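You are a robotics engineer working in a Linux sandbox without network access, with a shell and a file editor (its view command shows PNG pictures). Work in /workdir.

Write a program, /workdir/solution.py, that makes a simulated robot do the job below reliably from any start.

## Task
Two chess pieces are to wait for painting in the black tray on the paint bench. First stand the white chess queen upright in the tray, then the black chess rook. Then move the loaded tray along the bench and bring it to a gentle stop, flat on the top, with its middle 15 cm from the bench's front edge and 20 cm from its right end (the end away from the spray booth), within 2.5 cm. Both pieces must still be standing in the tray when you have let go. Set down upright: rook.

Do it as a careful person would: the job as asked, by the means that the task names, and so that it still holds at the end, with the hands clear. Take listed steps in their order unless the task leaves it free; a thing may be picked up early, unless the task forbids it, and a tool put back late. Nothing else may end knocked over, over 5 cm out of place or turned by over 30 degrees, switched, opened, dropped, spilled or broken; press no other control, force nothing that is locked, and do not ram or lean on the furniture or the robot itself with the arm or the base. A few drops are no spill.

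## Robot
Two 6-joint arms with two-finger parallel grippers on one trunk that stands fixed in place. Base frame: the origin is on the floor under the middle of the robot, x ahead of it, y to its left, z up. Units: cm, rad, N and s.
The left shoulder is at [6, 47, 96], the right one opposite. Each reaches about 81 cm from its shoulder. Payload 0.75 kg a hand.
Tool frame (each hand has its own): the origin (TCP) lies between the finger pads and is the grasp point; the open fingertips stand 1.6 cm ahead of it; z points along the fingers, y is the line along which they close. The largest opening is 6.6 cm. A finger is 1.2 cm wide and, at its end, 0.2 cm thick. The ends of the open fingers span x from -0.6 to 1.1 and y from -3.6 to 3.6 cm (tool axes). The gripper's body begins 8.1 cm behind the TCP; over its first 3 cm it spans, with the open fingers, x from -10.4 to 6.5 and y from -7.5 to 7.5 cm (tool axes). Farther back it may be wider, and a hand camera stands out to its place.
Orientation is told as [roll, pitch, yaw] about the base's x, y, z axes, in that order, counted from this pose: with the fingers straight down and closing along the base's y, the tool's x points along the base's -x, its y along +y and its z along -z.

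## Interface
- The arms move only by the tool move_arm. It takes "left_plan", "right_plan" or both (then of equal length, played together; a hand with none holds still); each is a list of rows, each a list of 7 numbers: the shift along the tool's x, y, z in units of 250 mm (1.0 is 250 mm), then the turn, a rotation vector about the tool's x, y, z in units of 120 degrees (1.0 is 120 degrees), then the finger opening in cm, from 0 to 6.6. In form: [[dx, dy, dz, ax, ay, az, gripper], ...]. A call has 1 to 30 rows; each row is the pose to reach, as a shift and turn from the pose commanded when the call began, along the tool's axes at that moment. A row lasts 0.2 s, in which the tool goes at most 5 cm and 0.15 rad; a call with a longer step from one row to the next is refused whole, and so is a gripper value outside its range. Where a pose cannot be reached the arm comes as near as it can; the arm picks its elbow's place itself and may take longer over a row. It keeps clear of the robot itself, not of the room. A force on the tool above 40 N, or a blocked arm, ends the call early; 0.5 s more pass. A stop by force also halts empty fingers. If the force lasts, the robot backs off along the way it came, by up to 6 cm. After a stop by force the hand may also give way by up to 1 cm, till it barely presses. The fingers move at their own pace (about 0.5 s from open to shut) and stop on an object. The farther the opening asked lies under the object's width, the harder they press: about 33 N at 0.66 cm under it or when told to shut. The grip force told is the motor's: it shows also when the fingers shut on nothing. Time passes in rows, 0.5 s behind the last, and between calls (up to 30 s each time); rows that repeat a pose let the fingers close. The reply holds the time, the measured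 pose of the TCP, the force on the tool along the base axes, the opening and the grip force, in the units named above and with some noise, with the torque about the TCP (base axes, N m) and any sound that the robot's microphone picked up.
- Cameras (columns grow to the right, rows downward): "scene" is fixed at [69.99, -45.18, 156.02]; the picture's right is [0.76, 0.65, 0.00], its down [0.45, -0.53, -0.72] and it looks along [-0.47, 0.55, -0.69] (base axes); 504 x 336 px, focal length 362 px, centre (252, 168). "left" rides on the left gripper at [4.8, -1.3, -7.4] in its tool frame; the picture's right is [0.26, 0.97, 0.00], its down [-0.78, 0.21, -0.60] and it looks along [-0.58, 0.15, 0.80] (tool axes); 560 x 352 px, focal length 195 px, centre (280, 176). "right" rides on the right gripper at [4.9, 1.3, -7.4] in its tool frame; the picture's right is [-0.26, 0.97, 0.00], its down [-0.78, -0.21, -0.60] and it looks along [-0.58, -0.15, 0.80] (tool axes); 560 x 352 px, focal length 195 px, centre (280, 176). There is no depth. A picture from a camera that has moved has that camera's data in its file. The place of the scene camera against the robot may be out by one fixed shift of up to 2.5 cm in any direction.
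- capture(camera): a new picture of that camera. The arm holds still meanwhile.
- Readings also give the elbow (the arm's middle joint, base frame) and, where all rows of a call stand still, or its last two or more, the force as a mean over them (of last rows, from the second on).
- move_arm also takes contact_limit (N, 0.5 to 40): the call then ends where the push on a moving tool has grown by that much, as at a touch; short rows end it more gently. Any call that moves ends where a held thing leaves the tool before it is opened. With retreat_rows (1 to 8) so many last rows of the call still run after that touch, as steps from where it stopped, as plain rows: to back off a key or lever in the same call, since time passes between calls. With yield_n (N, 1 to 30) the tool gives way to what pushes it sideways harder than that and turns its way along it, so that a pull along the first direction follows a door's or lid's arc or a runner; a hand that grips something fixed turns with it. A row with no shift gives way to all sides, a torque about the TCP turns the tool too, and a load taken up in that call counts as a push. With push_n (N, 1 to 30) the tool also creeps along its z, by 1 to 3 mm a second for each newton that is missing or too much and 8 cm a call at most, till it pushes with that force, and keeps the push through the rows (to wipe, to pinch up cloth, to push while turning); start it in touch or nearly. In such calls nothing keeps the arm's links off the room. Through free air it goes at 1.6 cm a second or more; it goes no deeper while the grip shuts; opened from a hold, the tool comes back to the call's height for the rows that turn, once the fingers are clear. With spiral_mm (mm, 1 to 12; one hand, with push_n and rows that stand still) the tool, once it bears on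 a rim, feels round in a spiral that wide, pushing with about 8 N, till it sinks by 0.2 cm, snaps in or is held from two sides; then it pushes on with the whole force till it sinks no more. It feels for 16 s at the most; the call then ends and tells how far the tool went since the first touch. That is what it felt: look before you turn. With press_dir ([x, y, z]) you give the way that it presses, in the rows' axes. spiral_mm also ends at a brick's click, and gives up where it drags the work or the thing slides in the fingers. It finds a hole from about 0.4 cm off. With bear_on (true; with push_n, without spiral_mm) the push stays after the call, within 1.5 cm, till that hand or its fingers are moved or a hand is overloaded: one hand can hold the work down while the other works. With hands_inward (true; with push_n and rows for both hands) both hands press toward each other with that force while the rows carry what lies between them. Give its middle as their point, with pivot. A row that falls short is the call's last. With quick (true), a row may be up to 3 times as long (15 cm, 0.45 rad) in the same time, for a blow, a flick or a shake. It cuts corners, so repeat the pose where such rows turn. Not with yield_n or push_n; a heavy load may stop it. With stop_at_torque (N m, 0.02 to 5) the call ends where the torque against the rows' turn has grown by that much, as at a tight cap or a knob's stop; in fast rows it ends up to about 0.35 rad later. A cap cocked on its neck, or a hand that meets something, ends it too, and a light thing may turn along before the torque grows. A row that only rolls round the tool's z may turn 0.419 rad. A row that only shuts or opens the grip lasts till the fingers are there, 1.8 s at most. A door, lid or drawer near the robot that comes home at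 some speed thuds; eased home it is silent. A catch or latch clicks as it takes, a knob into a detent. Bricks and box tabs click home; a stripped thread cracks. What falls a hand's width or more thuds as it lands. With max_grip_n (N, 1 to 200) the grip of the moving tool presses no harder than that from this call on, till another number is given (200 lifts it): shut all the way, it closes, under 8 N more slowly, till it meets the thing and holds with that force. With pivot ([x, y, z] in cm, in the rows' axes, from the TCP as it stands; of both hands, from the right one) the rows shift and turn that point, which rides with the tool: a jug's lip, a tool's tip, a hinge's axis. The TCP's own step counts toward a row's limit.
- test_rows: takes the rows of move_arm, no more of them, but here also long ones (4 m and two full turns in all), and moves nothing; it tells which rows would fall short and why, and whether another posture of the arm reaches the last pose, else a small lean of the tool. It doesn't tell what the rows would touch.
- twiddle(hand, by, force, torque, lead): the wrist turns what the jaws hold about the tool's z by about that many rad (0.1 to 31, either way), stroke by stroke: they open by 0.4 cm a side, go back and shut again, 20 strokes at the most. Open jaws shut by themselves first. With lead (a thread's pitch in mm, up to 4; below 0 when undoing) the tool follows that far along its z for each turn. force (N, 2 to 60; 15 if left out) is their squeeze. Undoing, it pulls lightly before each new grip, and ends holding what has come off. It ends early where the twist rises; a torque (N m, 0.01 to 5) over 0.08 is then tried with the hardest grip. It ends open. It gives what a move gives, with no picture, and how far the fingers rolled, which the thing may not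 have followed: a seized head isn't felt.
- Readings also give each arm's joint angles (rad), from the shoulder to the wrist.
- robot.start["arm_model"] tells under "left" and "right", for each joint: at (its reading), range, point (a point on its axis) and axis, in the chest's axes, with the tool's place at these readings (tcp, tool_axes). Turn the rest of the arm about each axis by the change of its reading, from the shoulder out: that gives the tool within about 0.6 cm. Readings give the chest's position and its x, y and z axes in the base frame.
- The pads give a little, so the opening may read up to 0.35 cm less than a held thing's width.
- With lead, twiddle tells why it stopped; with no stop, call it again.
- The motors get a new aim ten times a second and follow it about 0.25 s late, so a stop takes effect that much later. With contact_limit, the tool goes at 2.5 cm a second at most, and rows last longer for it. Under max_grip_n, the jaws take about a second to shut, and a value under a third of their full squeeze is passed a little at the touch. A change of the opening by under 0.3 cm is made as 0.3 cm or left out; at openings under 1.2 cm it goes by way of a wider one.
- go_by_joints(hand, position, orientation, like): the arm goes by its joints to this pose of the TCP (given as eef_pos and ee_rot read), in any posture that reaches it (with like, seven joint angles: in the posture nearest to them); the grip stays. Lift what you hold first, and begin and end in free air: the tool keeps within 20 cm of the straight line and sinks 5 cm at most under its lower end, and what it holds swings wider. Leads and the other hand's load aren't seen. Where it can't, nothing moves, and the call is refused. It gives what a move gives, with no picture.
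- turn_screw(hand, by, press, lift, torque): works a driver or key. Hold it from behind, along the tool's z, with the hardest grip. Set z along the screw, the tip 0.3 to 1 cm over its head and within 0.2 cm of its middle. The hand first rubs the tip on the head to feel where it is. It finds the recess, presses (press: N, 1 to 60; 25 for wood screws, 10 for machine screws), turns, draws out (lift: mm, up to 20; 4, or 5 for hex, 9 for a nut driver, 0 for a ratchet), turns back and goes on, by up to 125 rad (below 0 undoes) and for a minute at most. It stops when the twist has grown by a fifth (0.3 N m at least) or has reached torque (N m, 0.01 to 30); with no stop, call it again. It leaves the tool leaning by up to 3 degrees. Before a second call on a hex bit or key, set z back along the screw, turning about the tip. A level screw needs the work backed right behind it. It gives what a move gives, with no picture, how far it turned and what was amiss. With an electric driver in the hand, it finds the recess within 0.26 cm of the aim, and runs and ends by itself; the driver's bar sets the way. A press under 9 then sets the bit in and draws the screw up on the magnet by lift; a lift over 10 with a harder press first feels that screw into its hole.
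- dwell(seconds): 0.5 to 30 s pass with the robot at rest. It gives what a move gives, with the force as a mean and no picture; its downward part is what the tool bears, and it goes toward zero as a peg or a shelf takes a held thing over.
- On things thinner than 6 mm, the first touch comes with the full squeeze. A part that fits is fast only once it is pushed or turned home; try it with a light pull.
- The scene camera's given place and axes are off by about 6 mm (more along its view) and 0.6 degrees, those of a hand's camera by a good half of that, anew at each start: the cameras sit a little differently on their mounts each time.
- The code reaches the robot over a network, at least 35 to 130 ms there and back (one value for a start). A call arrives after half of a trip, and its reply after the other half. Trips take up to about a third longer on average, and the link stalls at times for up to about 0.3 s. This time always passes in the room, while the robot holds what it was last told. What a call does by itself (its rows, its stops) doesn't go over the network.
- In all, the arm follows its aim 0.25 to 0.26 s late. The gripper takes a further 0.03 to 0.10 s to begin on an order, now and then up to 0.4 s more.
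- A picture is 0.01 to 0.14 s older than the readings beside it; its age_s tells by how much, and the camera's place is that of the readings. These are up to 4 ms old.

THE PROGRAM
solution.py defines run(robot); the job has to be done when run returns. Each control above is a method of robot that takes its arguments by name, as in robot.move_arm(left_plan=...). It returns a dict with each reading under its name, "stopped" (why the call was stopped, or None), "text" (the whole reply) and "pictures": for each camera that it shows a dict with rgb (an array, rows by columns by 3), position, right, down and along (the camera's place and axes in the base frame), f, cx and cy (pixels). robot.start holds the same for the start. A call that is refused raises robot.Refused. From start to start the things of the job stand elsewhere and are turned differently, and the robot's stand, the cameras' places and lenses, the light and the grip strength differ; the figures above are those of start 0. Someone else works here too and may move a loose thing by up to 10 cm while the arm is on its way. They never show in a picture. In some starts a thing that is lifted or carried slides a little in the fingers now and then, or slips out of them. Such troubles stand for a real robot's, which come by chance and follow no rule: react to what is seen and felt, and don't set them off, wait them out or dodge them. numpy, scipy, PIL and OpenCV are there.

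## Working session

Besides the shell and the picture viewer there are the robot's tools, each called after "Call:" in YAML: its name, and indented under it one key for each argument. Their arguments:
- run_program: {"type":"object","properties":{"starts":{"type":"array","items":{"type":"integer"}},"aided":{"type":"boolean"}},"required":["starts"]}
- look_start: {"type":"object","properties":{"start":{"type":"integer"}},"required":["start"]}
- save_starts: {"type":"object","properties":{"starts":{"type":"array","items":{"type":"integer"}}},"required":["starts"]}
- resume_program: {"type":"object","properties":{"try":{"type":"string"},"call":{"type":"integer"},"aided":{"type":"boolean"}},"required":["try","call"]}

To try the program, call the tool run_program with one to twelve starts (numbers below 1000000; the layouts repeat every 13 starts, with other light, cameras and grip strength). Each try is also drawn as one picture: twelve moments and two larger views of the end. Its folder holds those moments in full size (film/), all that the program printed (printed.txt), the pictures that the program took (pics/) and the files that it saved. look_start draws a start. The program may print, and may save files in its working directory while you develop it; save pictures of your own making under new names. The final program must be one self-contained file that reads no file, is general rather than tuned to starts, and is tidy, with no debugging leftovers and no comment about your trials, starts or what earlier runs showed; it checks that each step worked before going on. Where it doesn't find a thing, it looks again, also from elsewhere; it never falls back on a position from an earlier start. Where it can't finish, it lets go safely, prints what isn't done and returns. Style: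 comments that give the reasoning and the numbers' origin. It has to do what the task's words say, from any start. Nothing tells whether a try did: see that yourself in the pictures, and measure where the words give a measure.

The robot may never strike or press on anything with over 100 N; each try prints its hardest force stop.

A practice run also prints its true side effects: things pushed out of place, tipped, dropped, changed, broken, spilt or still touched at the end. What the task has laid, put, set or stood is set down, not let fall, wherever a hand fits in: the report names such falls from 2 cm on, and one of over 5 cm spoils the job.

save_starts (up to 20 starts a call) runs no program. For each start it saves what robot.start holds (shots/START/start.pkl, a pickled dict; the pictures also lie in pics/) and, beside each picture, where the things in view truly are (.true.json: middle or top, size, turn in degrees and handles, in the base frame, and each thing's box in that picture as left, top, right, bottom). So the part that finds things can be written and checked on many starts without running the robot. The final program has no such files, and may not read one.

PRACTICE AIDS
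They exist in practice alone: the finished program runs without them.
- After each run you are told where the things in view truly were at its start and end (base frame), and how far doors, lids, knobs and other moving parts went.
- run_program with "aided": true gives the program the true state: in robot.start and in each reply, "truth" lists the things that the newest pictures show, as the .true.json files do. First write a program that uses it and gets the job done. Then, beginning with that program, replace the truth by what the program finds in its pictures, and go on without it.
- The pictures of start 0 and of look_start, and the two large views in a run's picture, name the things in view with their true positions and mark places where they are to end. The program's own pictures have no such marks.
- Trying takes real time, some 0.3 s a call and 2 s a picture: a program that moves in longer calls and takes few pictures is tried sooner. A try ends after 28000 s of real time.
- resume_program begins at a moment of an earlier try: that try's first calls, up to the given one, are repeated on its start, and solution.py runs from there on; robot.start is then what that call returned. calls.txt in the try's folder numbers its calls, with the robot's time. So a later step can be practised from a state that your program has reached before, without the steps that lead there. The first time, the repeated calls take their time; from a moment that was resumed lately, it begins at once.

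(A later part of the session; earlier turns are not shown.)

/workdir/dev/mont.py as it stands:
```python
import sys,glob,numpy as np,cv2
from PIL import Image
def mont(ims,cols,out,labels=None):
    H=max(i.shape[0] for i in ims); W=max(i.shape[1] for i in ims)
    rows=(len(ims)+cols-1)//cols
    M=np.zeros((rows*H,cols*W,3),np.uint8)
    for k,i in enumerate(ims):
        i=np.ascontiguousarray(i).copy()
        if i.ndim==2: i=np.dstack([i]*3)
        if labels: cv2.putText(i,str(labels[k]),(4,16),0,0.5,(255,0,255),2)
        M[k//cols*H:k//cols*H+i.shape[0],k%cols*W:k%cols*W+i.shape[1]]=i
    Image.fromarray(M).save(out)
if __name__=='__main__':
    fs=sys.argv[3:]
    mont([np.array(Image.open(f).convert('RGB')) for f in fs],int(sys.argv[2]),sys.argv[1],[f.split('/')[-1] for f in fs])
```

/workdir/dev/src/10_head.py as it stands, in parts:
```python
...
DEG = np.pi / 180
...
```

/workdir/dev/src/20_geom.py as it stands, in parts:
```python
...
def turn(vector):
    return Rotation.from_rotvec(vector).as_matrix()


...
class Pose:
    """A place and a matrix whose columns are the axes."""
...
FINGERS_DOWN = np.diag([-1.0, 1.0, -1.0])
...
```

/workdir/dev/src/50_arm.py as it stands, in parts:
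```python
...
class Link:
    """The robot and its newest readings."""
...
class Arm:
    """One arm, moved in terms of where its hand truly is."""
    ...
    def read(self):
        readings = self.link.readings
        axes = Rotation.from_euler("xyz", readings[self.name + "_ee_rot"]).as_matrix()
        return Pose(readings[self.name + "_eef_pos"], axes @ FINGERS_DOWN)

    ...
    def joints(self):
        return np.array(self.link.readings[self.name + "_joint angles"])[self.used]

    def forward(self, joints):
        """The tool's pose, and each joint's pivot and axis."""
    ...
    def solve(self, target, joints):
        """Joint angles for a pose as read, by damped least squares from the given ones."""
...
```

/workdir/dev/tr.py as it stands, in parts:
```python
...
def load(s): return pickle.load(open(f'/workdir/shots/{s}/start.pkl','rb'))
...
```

```bash
cd /workdir/dev; cat > lib.py <<'E'
import glob,pickle,sys,types,time,json
sys.path.insert(0,'/workdir/dev')
exec('\n'.join(open(f).read() for f in sorted(glob.glob('/workdir/dev/src/*.py'))))
from mont import mont
np.set_printoptions(linewidth=200,suppress=True,precision=2)
def log(run): return pickle.load(open(f'/workdir/runs/{run}/log.pkl','rb'))
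class Fake:
    class Refused(Exception): pass
    def __init__(s,L): s.start=L[0][2]
E
cat > a8.py <<'E'
from lib import *
rows=[]
for run in sorted(glob.glob('/workdir/runs/007_*')):
    L=log(run.split('/')[-1]); link=Link(Fake(L))
    for h in ('left','right'):
        link.readings=L[0][2]; a=Arm(link,h); C=Pose(a.read().place,FINGERS_DOWN); qp=a.solve(C,a.joints())
        print(run[-8:],h,'rot0',L[0][2][h+'_ee_rot'])
        for n,k,r in L[1:]:
            if n!='move_arm' or h+'_plan' not in k: continue
            link.readings=r; P=[C@Pose(np.array(x[:3])*25,turn(np.array(x[3:6])*120*DEG)) for x in k[h+'_plan']]; C=P[-1]
            q=a.solve(a.read(),a.joints()); qc=a.solve(C,q); qb=a.solve(P[-4],q); pv=a.forward(q)[1]
            lev=[np.linalg.norm((pv[4]-pv[1])[:2]),np.linalg.norm((pv[4]-pv[2])[:2])]
            print('   dir',np.sign(qc-qb).astype(int),'lag',(qc-q)/DEG,'lever',np.array(lev))
E
python3 a8.py | head -60; python3 -c "
from lib import *
ims=[]
for run in ('007_start8',):
    for n,k,r in log(run)[1:]:
        if n=='capture': ims.append(r['pictures'][k['camera']]['rgb'])
mont(ims,3,'m1.png')"
```

```text
7_start0 left rot0 [0.011, 0.007, -0.002]
   dir [-1 -1  1  1 -1 -1] lag [ 0.01 -1.08  1.08  0.   -0.82 -0.01] lever [21.07 29.34]
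   dir [ 1  1 -1 -1  1  1] lag [ 0.18  0.55 -0.31 -0.2  -0.31  0.14] lever [35.21 29.67]
   dir [-1  1 -1  1 -1 -1] lag [-0.2   0.44 -0.54  0.01 -0.87 -0.23] lever [42.83 29.99]
   dir [-1 -1  1  1 -1 -1] lag [ 0.08 -1.04  0.88 -0.04 -1.36 -0.08] lever [30.08 29.87]
   dir [ 1 -1 -1 -1  1  1] lag [ 0.18 -0.8   0.03 -0.2  -0.64  0.25] lever [20.9  29.31]
7_start0 right rot0 [-0.009, 0.004, 0.0]
   dir [-1 -1  1  1 -1 -1] lag [-0.07 -0.86  0.76 -0.02 -0.8  -0.05] lever [25.62 29.52]
   dir [ 1  1 -1 -1  1  1] lag [ 0.21 -0.    0.39 -0.15 -0.63  0.27] lever [40.81 29.39]
   dir [-1  1 -1  1 -1 -1] lag [-0.03  0.15 -0.06 -0.04 -0.71  0.12] lever [45.13 29.99]
   dir [ 1 -1  1 -1 -1  1] lag [ 0.19 -1.17  0.79 -0.15 -1.12  0.28] lever [34.18 29.88]
   dir [ 1 -1 -1 -1  1  1] lag [ 0.41 -0.84  0.18 -0.2  -0.85  0.65] lever [25.57 29.48]
_start25 left rot0 [-0.002, 0.004, 0.002]
   dir [-1 -1  1 -1 -1 -1] lag [-0.14 -1.25  0.45 -0.14 -0.15 -0.28] lever [31.58 29.92]
   dir [ 1  1 -1  1 -1  1] lag [-0.27 -0.06 -0.49  0.64 -0.43 -0.28] lever [21.82 29.86]
   dir [ 1  1 -1  1 -1 -1] lag [-0.84 -0.17 -0.58  0.95 -0.56 -1.23] lever [21.39 29.38]
   dir [ 1  1 -1 -1  1  1] lag [-0.26 -0.29 -0.69  0.57 -0.07 -0.33] lever [35.62 29.74]
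   dir [-1  1 -1  1 -1 -1] lag [-0.43 -0.38 -0.27  0.95 -0.85 -0.37] lever [43.25 30.  ]
   dir [-1 -1  1  1 -1 -1] lag [-0.83 -1.89  0.53  1.32 -0.65 -1.25] lever [30.52 29.82]
   dir [ 1 -1 -1 -1  1  1] lag [-1.08 -1.64 -0.46  0.89 -0.07 -1.05] lever [20.96 29.35]
_start25 right rot0 [-0.009, 0.006, 0.002]
   dir [-1 -1  1  1 -1 -1] lag [-0.04 -1.05  0.88  0.07 -0.93 -0.1 ] lever [25.74 29.54]
   dir [ 1  1 -1 -1  1  1] lag [ 0.21  0.11  0.35 -0.32 -0.6   0.1 ] lever [40.8  29.37]
   dir [-1  1 -1  1 -1 -1] lag [-0.07  0.52 -0.52 -0.05 -0.75 -0.31] lever [45.02 29.99]
   dir [ 1 -1  1 -1 -1  1] lag [ 0.24 -1.08  0.51 -0.31 -0.8   0.41] lever [34.17 29.87]
   dir [ 1 -1 -1 -1  1  1] lag [ 0.52 -1.06  0.09 -0.45 -0.6   0.84] lever [25.77 29.49]
7_start4 left rot0 [0.007, 0.005, 0.0]
   dir [-1 -1  1  1 -1 -1] lag [-0.02 -0.5   0.47 -0.2  -0.69 -0.13] lever [20.87 29.33]
   dir [ 1  1 -1 -1  1  1] lag [ 0.1   0.73 -0.14 -0.11 -0.3   0.01] lever [35.09 29.65]
   dir [-1  1 -1  1 -1 -1] lag [-0.13  0.41 -0.22 -0.03 -1.02 -0.31] lever [42.87 29.99]
   dir [-1 -1  1  1 -1 -1] lag [ 0.14 -1.11  0.73 -0.38 -1.11  0.02] lever [30.14 29.84]
   dir [ 1 -1 -1 -1  1  1] lag [ 0.39 -0.6  -0.15 -0.35 -0.35  0.13] lever [20.83 29.32]
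7_start4 right rot0 [-0.01, 0.007, 0.002]
   dir [ 1 -1  1 -1 -1 -1] lag [ 0.06 -1.16  1.1  -0.03 -1.2  -0.24] lever [25.71 29.5 ]
   dir [ 1  1 -1 -1  1  1] lag [ 0.13  0.16 -0.08 -0.09 -0.47  0.13] lever [40.67 29.38]
   dir [-1  1 -1  1 -1 -1] lag [-0.24 -0.01  0.44  0.03 -0.98  0.03] lever [45.2  29.98]
   dir [ 1 -1  1 -1 -1  1] lag [ 0.19 -1.34  0.94 -0.15 -1.21  0.61] lever [34.28 29.88]
   dir [ 1 -1 -1 -1  1  1] lag [ 0.04 -1.14  0.06 -0.12 -0.52  0.32] lever [25.66 29.51]
_start45 left rot0 [0.005, 0.007, 0.0]
   dir [ 1 -1  1 -1 -1 -1] lag [ 0.03 -0.7   0.58  0.09 -0.57 -0.1 ] lever [20.95 29.33]
   dir [ 1  1 -1 -1  1  1] lag [-0.06  0.2  -0.07  0.09 -0.55 -0.02] lever [35.45 29.67]
   dir [-1  1 -1  1 -1 -1] lag [-0.31  0.1   0.08  0.15 -1.27 -0.16] lever [43.05 30.  ]
   dir [-1 -1  1  1 -1 -1] lag [-0.15 -1.39  0.96  0.08 -1.14 -0.3 ] lever [30.3  29.84]
   dir [ 1 -1 -1 -1  1  1] lag [ 0.12 -1.03  0.03  0.18 -0.33  0.01] lever [20.87 29.33]
_start45 right rot0 [0.019, 0.031, 0.0]
   dir [-1 -1  1 -1  1 -1] lag [-0.49 -1.79  2.1   0.19 -2.29 -0.48] lever [25.12 29.88]
   dir [ 1  1 -1  1 -1  1] lag [ 0.98  0.03  1.39 -0.87 -2.36  0.79] lever [21.78 29.86]
   dir [ 1  1 -1 -1 -1 -1] lag [ 0.71 -0.46  1.99 -1.24 -2.63  0.12] lever [26.41 29.57]
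   dir [ 1  1 -1 -1  1  1] lag [ 0.52 -0.68  2.6  -1.17 -2.48  0.3 ] lever [40.86 29.45]
   dir [-1  1 -1  1 -1 -1] lag [ 0.06 -0.61  1.7  -0.86 -2.82  0.06] lever [45.34 30.  ]
   dir [ 1 -1  1 -1 -1  1] lag [ 0.37 -2.05  2.64 -1.19 -3.01  0.65] lever [34.54 29.86]
   dir [ 1 -1 -1 -1  1  1] lag [ 1.19 -2.17  2.36 -1.57 -2.4   1.39] lever [25.51 29.51]
_start62 left rot0 [0.01, 0.009, 0.001]
   dir [-1 -1  1  1 -1 -1] lag [-0.13 -0.8   0.95  0.07 -0.92 -0.33] lever [20.89 29.33]
   dir [ 1  1 -1 -1  1  1] lag [ 0.03  0.38 -0.21 -0.07 -0.61  0.22] lever [35.25 29.67]
   dir [-1  1 -1  1 -1 -1] lag [-0.21  0.28 -0.06  0.21 -1.06 -0.18] lever [42.93 30.01]
   dir [-1 -1  1  1 -1 -1] lag [-0.29 -1.32  0.91  0.25 -1.07 -0.42] lever [30.23 29.86]
   dir [ 1 -1 -1 -1  1  1] lag [ 0.3  -0.86 -0.02 -0.09 -0.51  0.23] lever [20.84 29.32]
_start62 right rot0 [0.023, 0.028, -0.002]
   dir [-1 -1  1 -1 -1 -1] lag [-0.15 -2.19  2.19 -0.03 -2.5  -0.17] lever [28.71 29.91]
```

View /workdir/dev/m1.png

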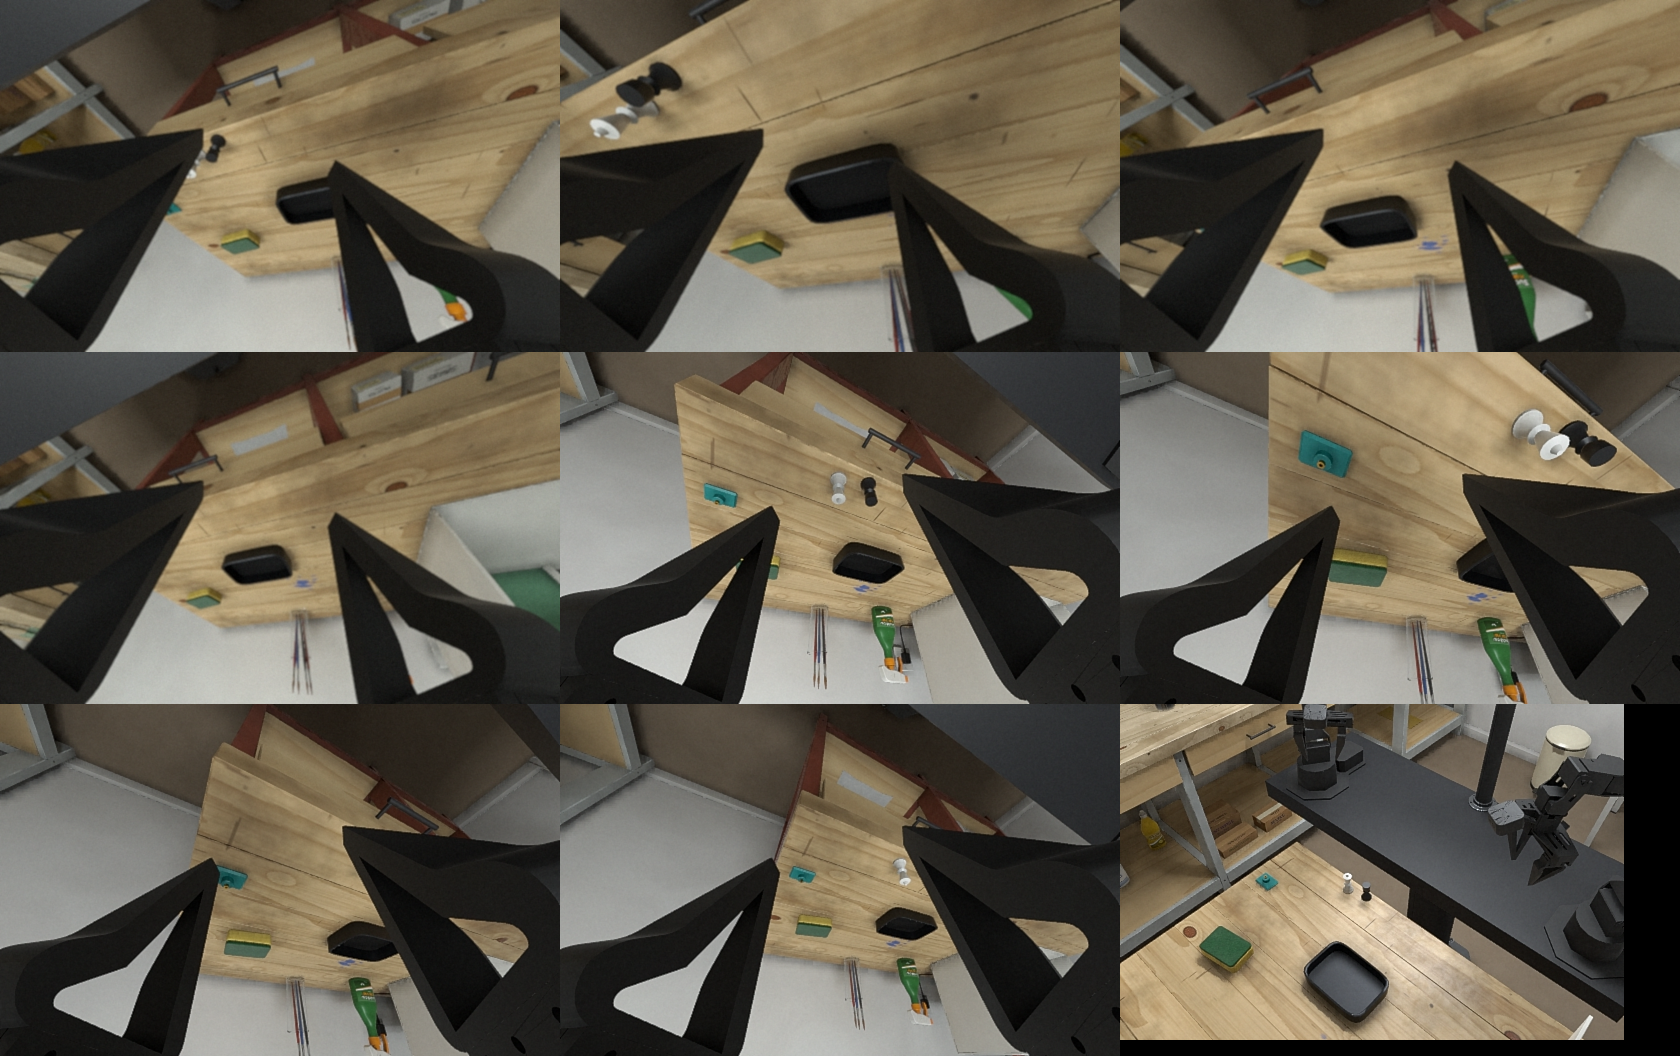

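```bash
cd /workdir; ls; ls dev dev/src runs; cat dev/src/10_head.py dev/src/20_geom.py dev/src/30_view.py dev/src/50_arm.py
```

```text
dev
pics
runs
shots
solution.py
start0
dev:
a2.py
a3.py
a4.py
a5.py
a6.py
a7.py
a8.py
ba0.py
ba1.py
ba2.py
ba3.py
ba4.py
base.py
e1.py
e2.py
e3.py
lib.py
m1.png
m2.png
mont.py
ortho.py
rec.py
reg.py
sheet.py
sheet_a.png
sheet_b.png
src
tr.py

dev/src:
10_head.py
20_geom.py
30_view.py
50_arm.py

runs:
002_start0
003_start10
007_start0
007_start25
007_start4
007_start45
007_start62
007_start8
"""Stand the queen, then the rook, in the black tray; then slide the tray to its place.

The hands are some degrees off their readings, so every hand picture is first located
against a map of the bench's wood grain. That gives the true pose of the hand, and the
outlines of the pieces, the tray and the bench are then fitted in the located pictures.
Lengths are in cm and angles in rad, in the base frame unless said otherwise.
"""
import itertools

import cv2
import numpy as np
from scipy.ndimage import map_coordinates
from scipy.optimize import least_squares
from scipy.spatial import cKDTree
from scipy.spatial.transform import Rotation

DEG = np.pi / 180
UP = np.array([0.0, 0.0, 1.0])

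# Height of the bench top in the map: the usual 90 of a workbench. The survey measures each
# hand's height over the real top, so a few cm of difference only shift the map.
TOP = 90.0


class Trouble(Exception):
    """A step did not work; the text says what was seen or felt."""


# ---------------------------------------------------------------------------- geometry

def turn(vector):
    return Rotation.from_rotvec(vector).as_matrix()


def turn_vector(matrix):
    return Rotation.from_matrix(matrix).as_rotvec()


def orthonormal(matrix):
    u, _, vt = np.linalg.svd(matrix)
    return u @ vt


def wrap(angle, period=2 * np.pi):
    return (angle + period / 2) % period - period / 2


def bearing(vector):
    return np.arctan2(vector[1], vector[0])


def level(heading):
    return np.array([np.cos(heading), np.sin(heading), 0.0])


class Pose:
    """A place and a matrix whose columns are the axes."""

    def __init__(self, place, axes=np.eye(3)):
        self.place, self.axes = np.array(place, float), axes

    def __call__(self, points):
        return np.asarray(points, float) @ self.axes.T + self.place

    def __matmul__(self, other):
        return Pose(self(other.place), self.axes @ other.axes)

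    def inverse(self):
        return Pose(-self.place @ self.axes, self.axes.T)

    def shifted(self, shift):
        return Pose(self.place + shift, self.axes)

    def changed(self, change):
        """Turned about its own place by change[:3] and shifted by change[3:]."""
        return Pose(self.place + change[3:], turn(change[:3]) @ self.axes)

    def change_to(self, other):
        return np.r_[turn_vector(other.axes @ self.axes.T), other.place - self.place]

    def toward(self, other, share):
        return self.changed(self.change_to(other) * share)


FINGERS_DOWN = np.diag([-1.0, 1.0, -1.0])


def hand_axes(heading, lean):
    """Jaws that close level, across the heading; the fingers lean forward along it."""
    return turn(heading * UP) @ turn([0.0, -lean, 0.0]) @ FINGERS_DOWN


def camera_pose(picture):
    axes = np.array([picture["right"], picture["down"], picture["along"]], float).T
    return Pose(picture["position"], orthonormal(axes))


# -------------------------------------------------------------------------------- arms

# Friction holds each joint this far behind its command (half of the dead band that shows
# between commands and readings), from the shoulder out.
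FRICTION_LAG = np.array([0.12, 1.0, 0.5, 0.15, 0.25, 0.15]) * DEG
ROW_TIME, MOST_ROWS = 0.2, 30
WIDE_OPEN = 6.6


class Link:
    """The robot and its newest readings."""

    def __init__(self, robot):
        self.robot, self.readings = robot, robot.start

    def call(self, control, **arguments):
        try:
            self.readings = getattr(self.robot, control)(**arguments)
        except self.robot.Refused as refusal:
            raise Trouble(f"the robot refused a move ({refusal})") from refusal
        return self.readings


class Arm:
    """One arm, moved in terms of where its hand truly is."""

    def __init__(self, link, name):
        self.link, self.name = link, name
        self.side = 1 if name == "left" else -1
        start = link.robot.start
        model = start["arm_model"][name]
        chest = Pose(start["chest position"], orthonormal(np.array(start["chest axes"]).T))
        self.used = [i for i, (low, high) in enumerate(model["range"]) if high > low]
        self.at, self.limits, points, axes = (
            np.array(model[key])[self.used] for key in ("at", "range", "point", "axis"))
        self.pivots = chest(points)
        self.spins = axes @ chest.axes.T / np.linalg.norm(axes, axis=1, keepdims=True)
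        self.tool = chest @ Pose(model["tcp"], orthonormal(np.array(model["tool_axes"]).T))
        self.shoulder = self.pivots[1]
        self.hand_length = np.linalg.norm(self.tool.place - self.pivots[4])
        picture = start["pictures"][name]
        self.mount = self.read().inverse() @ camera_pose(picture)
        self.error = np.zeros(6)    # from the pose as read to the true one
        self.lag = np.zeros(6)      # by how much each joint's command leads it now
        self.opening = WIDE_OPEN

    def read(self):
        readings = self.link.readings
        axes = Rotation.from_euler("xyz", readings[self.name + "_ee_rot"]).as_matrix()
        return Pose(readings[self.name + "_eef_pos"], axes @ FINGERS_DOWN)

    def pose(self):
        return self.read().changed(self.error)

    def width(self):
        return self.link.readings[self.name + "_width"]

    def joints(self):
        return np.array(self.link.readings[self.name + "_joint angles"])[self.used]

    def forward(self, joints):
        """The tool's pose, and each joint's pivot and axis."""
        frame, pivots, spins = Pose(np.zeros(3)), [], []
        for pivot, spin, axes in zip(self.pivots, self.spins,
                                     turn(self.spins * (joints - self.at)[:, None])):
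            pivots.append(frame(pivot))
            spins.append(frame.axes @ spin)
            frame = frame @ Pose(pivot - axes @ pivot, axes)
        return frame @ self.tool, np.array(pivots), np.array(spins)

    def solve(self, target, joints):
        """Joint angles for a pose as read, by damped least squares from the given ones."""
        weights = np.repeat([self.hand_length, 1.0], 3)
        for _ in range(40):
            tool, pivots, spins = self.forward(joints)
            miss = tool.change_to(target) * weights
            if np.linalg.norm(miss) < 0.002:
                break
            rate = np.hstack([spins, np.cross(spins, tool.place - pivots)]) * weights
            joints = joints + np.clip(
                np.linalg.solve(rate @ rate.T + 0.1 * np.eye(6), rate @ miss), -0.3, 0.3)
        return joints

    def play(self, poses, **options):
        """One call through these true poses; returns why it stopped, or None.

        A joint that turns round has to cross its dead band first, which would drop or raise
        the hand by up to 2 cm. So each row's command leads each joint by its friction lag.
        """
        first = joints = self.solve(self.read(), self.joints())
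        lag = self.lag
        origin = self.forward(joints + lag)[0].inverse()
        rows, behind = [], joints
        for pose in poses:
            joints = self.solve(pose.changed(-self.error), joints)
            moving = np.abs(joints - behind) > 0.04 * DEG    # less is lost in the readings
            lag = np.where(moving, np.sign(joints - behind) * FRICTION_LAG, lag)
            behind = np.where(moving, joints, behind)
            step = origin @ self.forward(joints + lag)[0]
            row = [*step.place / 25, *turn_vector(step.axes) / (120 * DEG), self.opening]
            rows.append([float(value) for value in row])
        stopped = self.link.call("move_arm", **{self.name + "_plan": rows}, **options)["stopped"]
        reached = self.solve(self.read(), self.joints())
        if stopped:
            self.lag = np.zeros(6)
        else:
            self.lag = np.clip(joints + lag - reached, -FRICTION_LAG, FRICTION_LAG)
        return stopped

    def glide(self, target, speed=8.0, **options):
        """A straight move that starts and ends softly; returns why it stopped, or None."""
        start = self.pose()
        change = start.change_to(target)
        # 0.3 rad/s on average leaves room for the lag within a row's 0.15 rad.
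        seconds = max(np.linalg.norm(change[3:]) / speed, np.linalg.norm(change[:3]) / 0.28)
        count = max(2, int(np.ceil(seconds / ROW_TIME)) + 1)
        if count > MOST_ROWS:
            return (self.glide(start.toward(target, 0.5), speed, **options)
                    or self.glide(target, speed, **options))
        shares = np.arange(1, count + 1) / count
        return self.play([start.toward(target, s * s * (3 - 2 * s)) for s in shares], **options)

    def go(self, target, speed=8.0, within=None):
        """Move through free air, and mend what friction leaves, down to `within`."""
        for _ in range(3):
            stopped = self.glide(target, speed)
            if stopped:
                raise Trouble(f"the {self.name} arm was stopped: {stopped}")
            if within is None or np.linalg.norm(self.pose().place - target.place) < within:
                break

    def set_jaws(self, opening, **options):
        self.opening = float(opening)
        rows = [[0.0] * 6 + [self.opening]] * 3
        self.link.call("move_arm", **{self.name + "_plan": rows}, **options)
```

```bash
cd /workdir/dev; cat reg.py; echo ------; cat a5.py; echo -----; cat e3.py rec.py lib.py mont.py tr.py
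```

```text
import numpy as np,cv2,sys,pickle,time
sys.path.insert(0,'/workdir/dev')
from scipy.spatial.transform import Rotation as Rot
from scipy.optimize import least_squares
from mont import mont
class Cam:
    def __init__(s,p):
        s.rgb=p['rgb']; s.p=np.array(p['position'],float)
        M=np.array([p['right'],p['down'],p['along']],float).T
        u,_,vt=np.linalg.svd(M); s.R=u@vt
        s.f=p['f']; s.c=np.array([p['cx'],p['cy']])-0.5
        s.p0=s.p.copy(); s.R0=s.R.copy()
    def proj(s,P):
        d=(np.asarray(P,float)-s.p)@s.R
        return s.c+s.f*d[...,:2]/np.maximum(d[...,2:],1e-3)
    def ray(s,uv):
        uv=np.asarray(uv,float); d=np.concatenate([(uv-s.c)/s.f,np.ones(uv.shape[:-1]+(1,))],-1)
        return d@s.R.T
    def hit(s,uv,z):
        d=s.ray(uv); return s.p+d*((z-s.p[2])/d[...,2:])
def woodmask(rgb):
    g=cv2.GaussianBlur(rgb.astype('f'),(0,0),1.0)+1
    rb=np.log(g[...,0]/g[...,2]); rg=np.log(g[...,0]/g[...,1])
    return (rb>0.15)&(g[...,0]>60)&(rg>0.02)&(rg<0.8*rb+0.05)
X0,Y0,S=15,-40,4
GX,GY=np.meshgrid(np.arange(X0,95,1/S),np.arange(Y0,60,1/S),indexing='ij')
def grain(c,z,bounds=None,s1=0.25,s2=1.2,maxfoot=0.9):
    P=np.stack([GX,GY,0*GX+z],-1); uv=c.proj(P).astype('f')
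    if not hasattr(c,'wood'):
        m=cv2.morphologyEx(woodmask(c.rgb).astype('u1'),cv2.MORPH_CLOSE,np.ones((3,3)))
        c.wood=cv2.erode(m,np.ones((5,5)),borderValue=0); c.lum=np.log(c.rgb.astype('f').mean(-1)+5)
        c.lum2=cv2.GaussianBlur(c.lum,(0,0),1.2)
    d=P-c.p; dep=d@c.R[:,2]; r=np.linalg.norm(d,axis=-1)
    foot=dep**2/r/c.f*r/(c.p[2]-z)
    m=(cv2.remap(c.wood,uv[...,0],uv[...,1],cv2.INTER_NEAREST)>0)&(foot<maxfoot)&(dep>1)
    if bounds: m&=(GX>bounds[0]+1)&(GY>bounds[1]+1)
    I=np.where(dep/c.f<0.12,cv2.remap(c.lum2,uv[...,0],uv[...,1],cv2.INTER_LINEAR),cv2.remap(c.lum,uv[...,0],uv[...,1],cv2.INTER_LINEAR))
    m=m.astype('f')
    def bl(s): return cv2.GaussianBlur(I*m,(0,0),s*S)/(cv2.GaussianBlur(m,(0,0),s*S)+1e-4)
    g=np.clip(bl(s1)-bl(s2),-0.08,0.08)*m
    return g.astype('f'),m
def patches(ga,ma,gb,mb,R,H=12,stride=14):
    out=[]
    gbp=np.pad(gb,R); mbp=np.pad(mb,R)
    for i in range(H,ga.shape[0]-H,stride):
        for j in range(H,ga.shape[1]-H,stride):
            m=ma[i-H:i+H+1,j-H:j+H+1]
            if m.mean()<0.6 or mb[i-H:i+H+1,j-H:j+H+1].mean()<0.5: continue
            t=ga[i-H:i+H+1,j-H:j+H+1]; w=gbp[i-H:i+H+1+2*R,j-H:j+H+1+2*R]; wm=mbp[i-H:i+H+1+2*R,j-H:j+H+1+2*R]
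            num=cv2.matchTemplate(w,t,cv2.TM_CCORR)
            e1=cv2.matchTemplate(w*w,m,cv2.TM_CCORR); e2=cv2.matchTemplate(wm,t*t,cv2.TM_CCORR)
            eps=t.size*0.003**2
            out.append(((GX[i,j],GY[i,j]),num/np.sqrt((np.maximum(e1,0)+eps)*(np.maximum(e2,0)+eps))))
    return out
def coarse(c,z,ref,sig_r=4,sig_t=1.2,R=24):
    g,m=grain(c,z,s1=0.35,s2=1.5)
    pt=patches(g,m,*ref,R,stride=10)
    if len(pt)<5: return 0,0
    xy=np.array([p[0] for p in pt]); C=np.array([p[1] for p in pt]); C=np.pad(np.maximum(C,0)**2,((0,0),(1,1),(1,1)))
    rays=np.c_[xy,np.full(len(xy),z)]-c.p
    rng=np.random.default_rng(0); sig=np.r_[[np.radians(sig_r)]*3,[sig_t]*3]
    def score(v):
        d=np.einsum('nij,kj->nki',Rot.from_rotvec(v[:,:3]).as_matrix(),rays); p=c.p+v[:,None,3:]
        q=(p+d*((z-p[...,2:])/d[...,2:]))[...,:2]
        k=np.clip(np.rint((q-xy)*S).astype(int)+R+1,0,2*R+2)
        return C[np.arange(len(xy)),k[...,0],k[...,1]].mean(1)
    v=rng.normal(size=(8000,6))*sig; sc=score(v)
    for it in range(10):
        k=np.argsort(-sc)[:100]; v=v[k]; sc=sc[k]
        w=np.repeat(v,20,0)+(v[rng.integers(0,100,2000)]-v[rng.integers(0,100,2000)])*0.4+rng.normal(size=(2000,6))*sig*0.1*0.8**it
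        v=np.r_[v,w]; sc=np.r_[sc,score(w)]
    b=v[np.argmax(sc)]
    c.R=Rot.from_rotvec(b[:3]).as_matrix()@c.R; c.p=c.p+b[3:]
    return sc.max(),len(pt)
def matches(a,b,A,B,z,R):
    out=[]
    for (x,y),C in patches(*A,*B,R):
        i,j=np.unravel_index(C.argmax(),C.shape)
        if C[i,j]<0.6 or min(i,j)<1 or max(i,j)>2*R-1: continue
        w=C[i-1:i+2,j-1:j+2].astype(float)
        g=np.array([w[2,1]-w[0,1],w[1,2]-w[1,0]])/2
        hxy=(w[2,2]+w[0,0]-w[0,2]-w[2,0])/4
        Hs=-np.array([[w[2,1]+w[0,1]-2*w[1,1],hxy],[hxy,w[1,2]+w[1,0]-2*w[1,1]]])
        ev,V=np.linalg.eigh(Hs)
        if ev[0]<1e-3: continue
        d=np.array([i-R,j-R])+np.linalg.solve(Hs,g)
        W=(V*np.sqrt(ev/(1.02-C[i,j]))).T*S*2.5
        out.append((a.proj([x,y,z]),b.proj([x+d[0]/S,y+d[1]/S,z]),W))
    return out
def bundle(cams,z,R,anchors=(),bounds=None,sig=None):
    G=[grain(c,z,bounds) for c in cams]; M=[]
    for i in range(len(cams)):
        for j in range(i):
            if (G[i][1]*G[j][1]).sum()<1500: continue
            if j>0 and (i*7+j*3)%max(1,len(cams)//8) and i-j>2: continue
            for ua,ub,W in matches(cams[i],cams[j],G[i],G[j],z,R): M.append((i,j,ua,ub,W))
    I=np.array([m[0] for m in M]); J=np.array([m[1] for m in M]); W=np.array([m[4] for m in M])
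    ra=np.array([np.r_[(m[2]-cams[m[0]].c)/cams[m[0]].f,1] for m in M]); rb=np.array([np.r_[(m[3]-cams[m[1]].c)/cams[m[1]].f,1] for m in M])
    n=len(cams)
    def hitJ(idx,r):
        Rs=np.array([c.R for c in cams])[idx]; p=np.array([c.p for c in cams])[idx]
        d=np.einsum('nij,nj->ni',Rs,r); d=d*((z-p[:,2:])/d[:,2:]); q=p+d
        A=np.zeros((len(d),2,3)); A[:,0,0]=A[:,1,1]=1; A[:,:,2]=-d[:,:2]/d[:,2:]
        K=np.zeros((len(d),3,3)); K[:,0,1]=d[:,2];K[:,0,2]=-d[:,1];K[:,1,0]=-d[:,2];K[:,1,2]=d[:,0];K[:,2,0]=d[:,1];K[:,2,1]=-d[:,0]
        return q[:,:2],np.concatenate([A@K,A],2)
    for it in range(8):
        qa,Ja=hitJ(I,ra); qb,Jb=hitJ(J,rb)
        e=np.einsum('nij,nj->ni',W,qa-qb); w=1/(1+(e**2).sum(1)/2)
        Ja=W@Ja; Jb=-W@Jb
        H=np.zeros((n,n,6,6)); g=np.zeros((n,6))
        for a,A in ((I,Ja),(J,Jb)):
            np.add.at(g,a,np.einsum('n,nij,ni->nj',w,A,e))
            for b,B in ((I,Ja),(J,Jb)): np.add.at(H,(a,b),np.einsum('n,nij,nik->njk',w,A,B))
        for k,c in enumerate(cams):
            s=np.r_[[np.radians(0.6)]*2,1e-6,[1e-4]*3] if k==0 else np.r_[[np.radians(20)]*3,[10]*3]
            H[k,k]+=np.diag(1/s**2); g[k]+=np.r_[Rot.from_matrix(c.R@c.R0.T).as_rotvec(),c.p-c.p0]/s**2
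        for k,fn in anchors:
            c=cams[k]; e0=fn(c); Jn=np.zeros((len(e0),6)); R_,p_=c.R,c.p
            for a in range(6):
                v=np.zeros(6); v[a]=1e-4; c.R=Rot.from_rotvec(v[:3]).as_matrix()@R_; c.p=p_+v[3:]; Jn[:,a]=(fn(c)-e0)/1e-4
            c.R,c.p=R_,p_
            wa=1/(1+e0**2/4)
            H[k,k]+=Jn.T@(Jn*wa[:,None]); g[k]+=Jn.T@(e0*wa)
        dx=-np.linalg.solve(H.transpose(0,2,1,3).reshape(6*n,6*n),g.ravel()).reshape(n,6)
        for c,v in zip(cams,dx): c.R=Rot.from_rotvec(v[:3]).as_matrix()@c.R; c.p=c.p+v[3:]
    print('matches',len(M),'median e',np.median(np.linalg.norm(e,axis=1)),'cm',np.median(np.abs(qa-qb),0))
    return np.bincount(np.r_[I,J],np.r_[w,w],n)
------
from base import *; from mont import mont; from tr import *; import cv2
from scipy.optimize import least_squares
from scipy.ndimage import map_coordinates
np.set_printoptions(linewidth=200,suppress=True,precision=3)
def mount(h):
    s=1 if h=='left' else -1
    r=np.array([.256*s,.967,0]); a=np.array([-.576,.152*s,.803]); a/=np.linalg.norm(a); r-=a*(a@r); r/=np.linalg.norm(r)
    return np.array([4.85,-1.27*s,-7.38]),np.array([r,np.cross(a,r),a]).T
def pj(P,h,d):
    p,R=mount(h); q=(np.asarray(P)-p-d)@R; return np.array([279.5,175.5])+195*q[...,:2]/q[...,2:]
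obs=[(2.01,-1,(257.5,143.2),(264,159)),(2.01,1,(299,132.8),None),(3.99,-1,(239,148),(246,163.5)),(3.99,1,(320,127.5),(322,145)),(6.6,-1,(215.5,154),(223.5,169)),(6.6,1,(348,120.5),(349,140))]
def f(v):
    o=[]
    for w,s,A,B in obs:
        o+=list(pj([v[0],s*(w/2+v[4]),v[2]],'right',np.array([0,v[5],0]))-A)
        if B: o+=list(pj([v[1],s*(w/2+v[4]),v[3]],'right',np.array([0,v[5],0]))-B)
    return o
r=least_squares(f,[.6,-.6,1.6,1.6,0,0]); print(r.x,r.fun)
L=pickle.load(open('../runs/003_start10/log.pkl','rb'))
I=[r['pictures'][c]['rgb'] for c,t,r in L if c=='right'][1:]+[load(10)['pictures']['right']['rgb']]
W=[2.01,3.99,6.6]
def segs(m,w):
    out=[]
    for s in (-1,1):
        A=np.array([m[0],s*(w/2+m[2]),1.6]); B=np.array([m[1],s*(w/2+m[2]),1.6]); A2=A+[0,s*m[3],0]
        out+=[(A2+2.5*np.array([m[4],s*m[5],-1]),A2),(A,B),(B,B+2.5*np.array([m[6],0,-1]))]
    return out
def edgepts(im,h,m,w,d,rng):
    g=cv2.GaussianBlur(im.astype('f').mean(-1),(0,0),.6); out=[]
    for k,(a,b) in enumerate(segs(m,w)):
        n=6 if k%3==1 else 25
        P=a+(b-a)*np.linspace(.12,.88,n)[:,None]; uv=pj(P,h,d); t=uv[-1]-uv[0]; t/=np.linalg.norm(t); nn=np.array([t[1],-t[0]])*(1 if k<3 else -1)
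        o=np.arange(-rng,rng+.01,.25); S=uv[:,None]+o[:,None]*nn
        pr=map_coordinates(g,[S[...,1],S[...,0]],order=1); gr=pr[:,6:]-pr[:,:-6]; j=gr.argmax(1)
        for i in range(n):
            if gr[i,j[i]]>20: out.append((k,uv[i]+nn*o[j[i]+3]))
    return out
def res(E,h,m,w,d):
    S=[pj(np.array(s),h,d) for s in segs(m,w)]; o=[]
    for k,p in E:
        t=S[k][1]-S[k][0]; t=t/np.linalg.norm(t); o.append(t[0]*(p-S[k][0])[1]-t[1]*(p-S[k][0])[0])
    return o
x=r.x; m=np.array([x[0]-x[1]-.6,-.6,x[4],.1,.3,.35,0]); d=np.array([-.6-x[1],x[5],1.6-x[2]])
for rng in (14,8,4,3):
    E=[edgepts(im,'right',m,w,d,rng) for im,w in zip(I,W)]
    def f(v):
        mm=v[:7].copy(); mm[1]=-.6
        return np.concatenate([res(e,'right',mm,w,v[7:]) for e,w in zip(E,W)])
    r=least_squares(f,np.r_[m,d],loss='cauchy',f_scale=.5); m=r.x[:7]; m[1]=-.6; d=r.x[7:]; print(m,d,np.median(np.abs(r.fun)),len(r.fun))
ims=[]
for im,w in zip(I,W):
    o=cv2.resize(im[90:250,150:430],None,fx=2,fy=2)
    for s in segs(m,w):
        uv=(pj(np.array(s),'right',d)-[150,90])*2+.5; cv2.line(o,tuple(uv[0].astype(int)),tuple(uv[1].astype(int)),(255,0,0))
    ims.append(o)
mont(ims,3,'m1.png')
# all starts
D={'left':[],'right':[]}
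G=np.stack(np.meshgrid(*[np.arange(-1.2,1.21,.1)]*3,indexing='ij'),-1).reshape(-1,3)
for s in range(80):
    for h in D:
        im=load(s)['pictures'][h]['rgb']; g=np.log(cv2.GaussianBlur(im.astype('f').mean(-1),(0,0),1)+20); sc=0
        for k,(a,b) in enumerate(segs(m,6.6)):
            P=a+(b-a)*np.linspace(.12,.88,6)[:,None]; uv=pj(P,h,G[:,None]); t=uv[:,-1]-uv[:,0]; t/=np.linalg.norm(t,axis=1,keepdims=True); nn=np.c_[t[:,1],-t[:,0]][:,None]*(1 if k<3 else -1)
            smp=lambda S: g[np.rint(S[...,1]).astype(int),np.rint(S[...,0]).astype(int)]
            sc=sc+(smp(uv+2*nn)-smp(uv-2*nn)).mean(1)
        d=G[sc.argmax()]
        for rng in (4,3):
            E=edgepts(im,h,m,6.6,d,rng); r=least_squares(lambda v:res(E,h,m,6.6,v),d,loss='cauchy',f_scale=.5); d=r.x
        D[h].append(np.r_[d,np.median(np.abs(r.fun)),len(E)])
for h in D: A=np.array(D[h]); print(h,A.mean(0),A.std(0),A.min(0),A.max(0))
-----
def run(robot):
    link=Link(robot); arms=[Arm(link,n) for n in ('left','right')]
    def go(a,p):
        q0=a.joints(); a.go(p); e=p.change_to(a.pose()); print(a.name,p.place,'err',e[3:].round(2),(e[:3]/DEG).round(2),'F',link.readings[a.name+'_force'])
    P={'left':[(24,30,112),(27,15,111),(41,17,104),(33,27,104),(24,30,112)],'right':[(24,-24,112),(27,-9,111),(42,-15,104),(32,-20,104),(24,-24,112)]}
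    for a in arms:
        p=a.pose()
        if abs(p.place[1])>40:
            go(a,Pose([22,p.place[1],109],p.axes)); go(a,Pose([22,a.side*33,109],p.axes))
        go(a,Pose(P[a.name][0],hand_axes(-a.side*35*DEG,10*DEG)))
    for a in arms:
        for p in P[a.name][1:]:
            go(a,Pose(p,hand_axes(-a.side*35*DEG,10*DEG))); robot.capture(camera=a.name)
    robot.capture(camera='scene')


# ---- dev only: record every reply
import pickle as _pickle
class _Rec:
    def __init__(s,robot): s._r=robot; s.start=robot.start; s.Refused=robot.Refused; s.log=[('start',{},robot.start)]
    def __getattr__(s,n):
        f=getattr(s._r,n)
        def g(**k):
            r=f(**k); s.log.append((n,k,r)); return r
        return g
_run=run
def run(robot):
    r=_Rec(robot)
    try: _run(r)
    finally: _pickle.dump(r.log,open('log.pkl','wb'))
import glob,pickle,sys,types,time,json
sys.path.insert(0,'/workdir/dev')
exec('\n'.join(open(f).read() for f in sorted(glob.glob('/workdir/dev/src/*.py'))))
from mont import mont
np.set_printoptions(linewidth=200,suppress=True,precision=2)
def log(run): return pickle.load(open(f'/workdir/runs/{run}/log.pkl','rb'))
class Fake:
    class Refused(Exception): pass
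    def __init__(s,L): s.start=L[0][2]
import sys,glob,numpy as np,cv2
from PIL import Image
def mont(ims,cols,out,labels=None):
    H=max(i.shape[0] for i in ims); W=max(i.shape[1] for i in ims)
    rows=(len(ims)+cols-1)//cols
    M=np.zeros((rows*H,cols*W,3),np.uint8)
    for k,i in enumerate(ims):
        i=np.ascontiguousarray(i).copy()
        if i.ndim==2: i=np.dstack([i]*3)
        if labels: cv2.putText(i,str(labels[k]),(4,16),0,0.5,(255,0,255),2)
        M[k//cols*H:k//cols*H+i.shape[0],k%cols*W:k%cols*W+i.shape[1]]=i
    Image.fromarray(M).save(out)
if __name__=='__main__':
    fs=sys.argv[3:]
    mont([np.array(Image.open(f).convert('RGB')) for f in fs],int(sys.argv[2]),sys.argv[1],[f.split('/')[-1] for f in fs])
import json,pickle,glob,numpy as np
def truth(s):
    T={}
    for c in ('left','right','scene'):
        for t in json.load(open(f'/workdir/shots/{s}/pics/000_{c}.true.json'))['things']:
            T[t['name']]=t
    return T
def load(s): return pickle.load(open(f'/workdir/shots/{s}/start.pkl','rb'))
if __name__=='__main__':
  for s in range(20):
    T=truth(s); d=load(s)
    print('==',s,d['left_eef_pos'],d['right_eef_pos'],d['chest position'],d['pictures']['scene']['position'],d['pictures']['scene']['f'],d['pictures']['left']['f'],d['pictures']['right']['f'], d['arm_model']['left']['point'][1])
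    for n,t in T.items():
        print('    ',n,t.get('centre',t.get('top')),t.get('size'),t.get('yaw'),t.get('tilt'))
```

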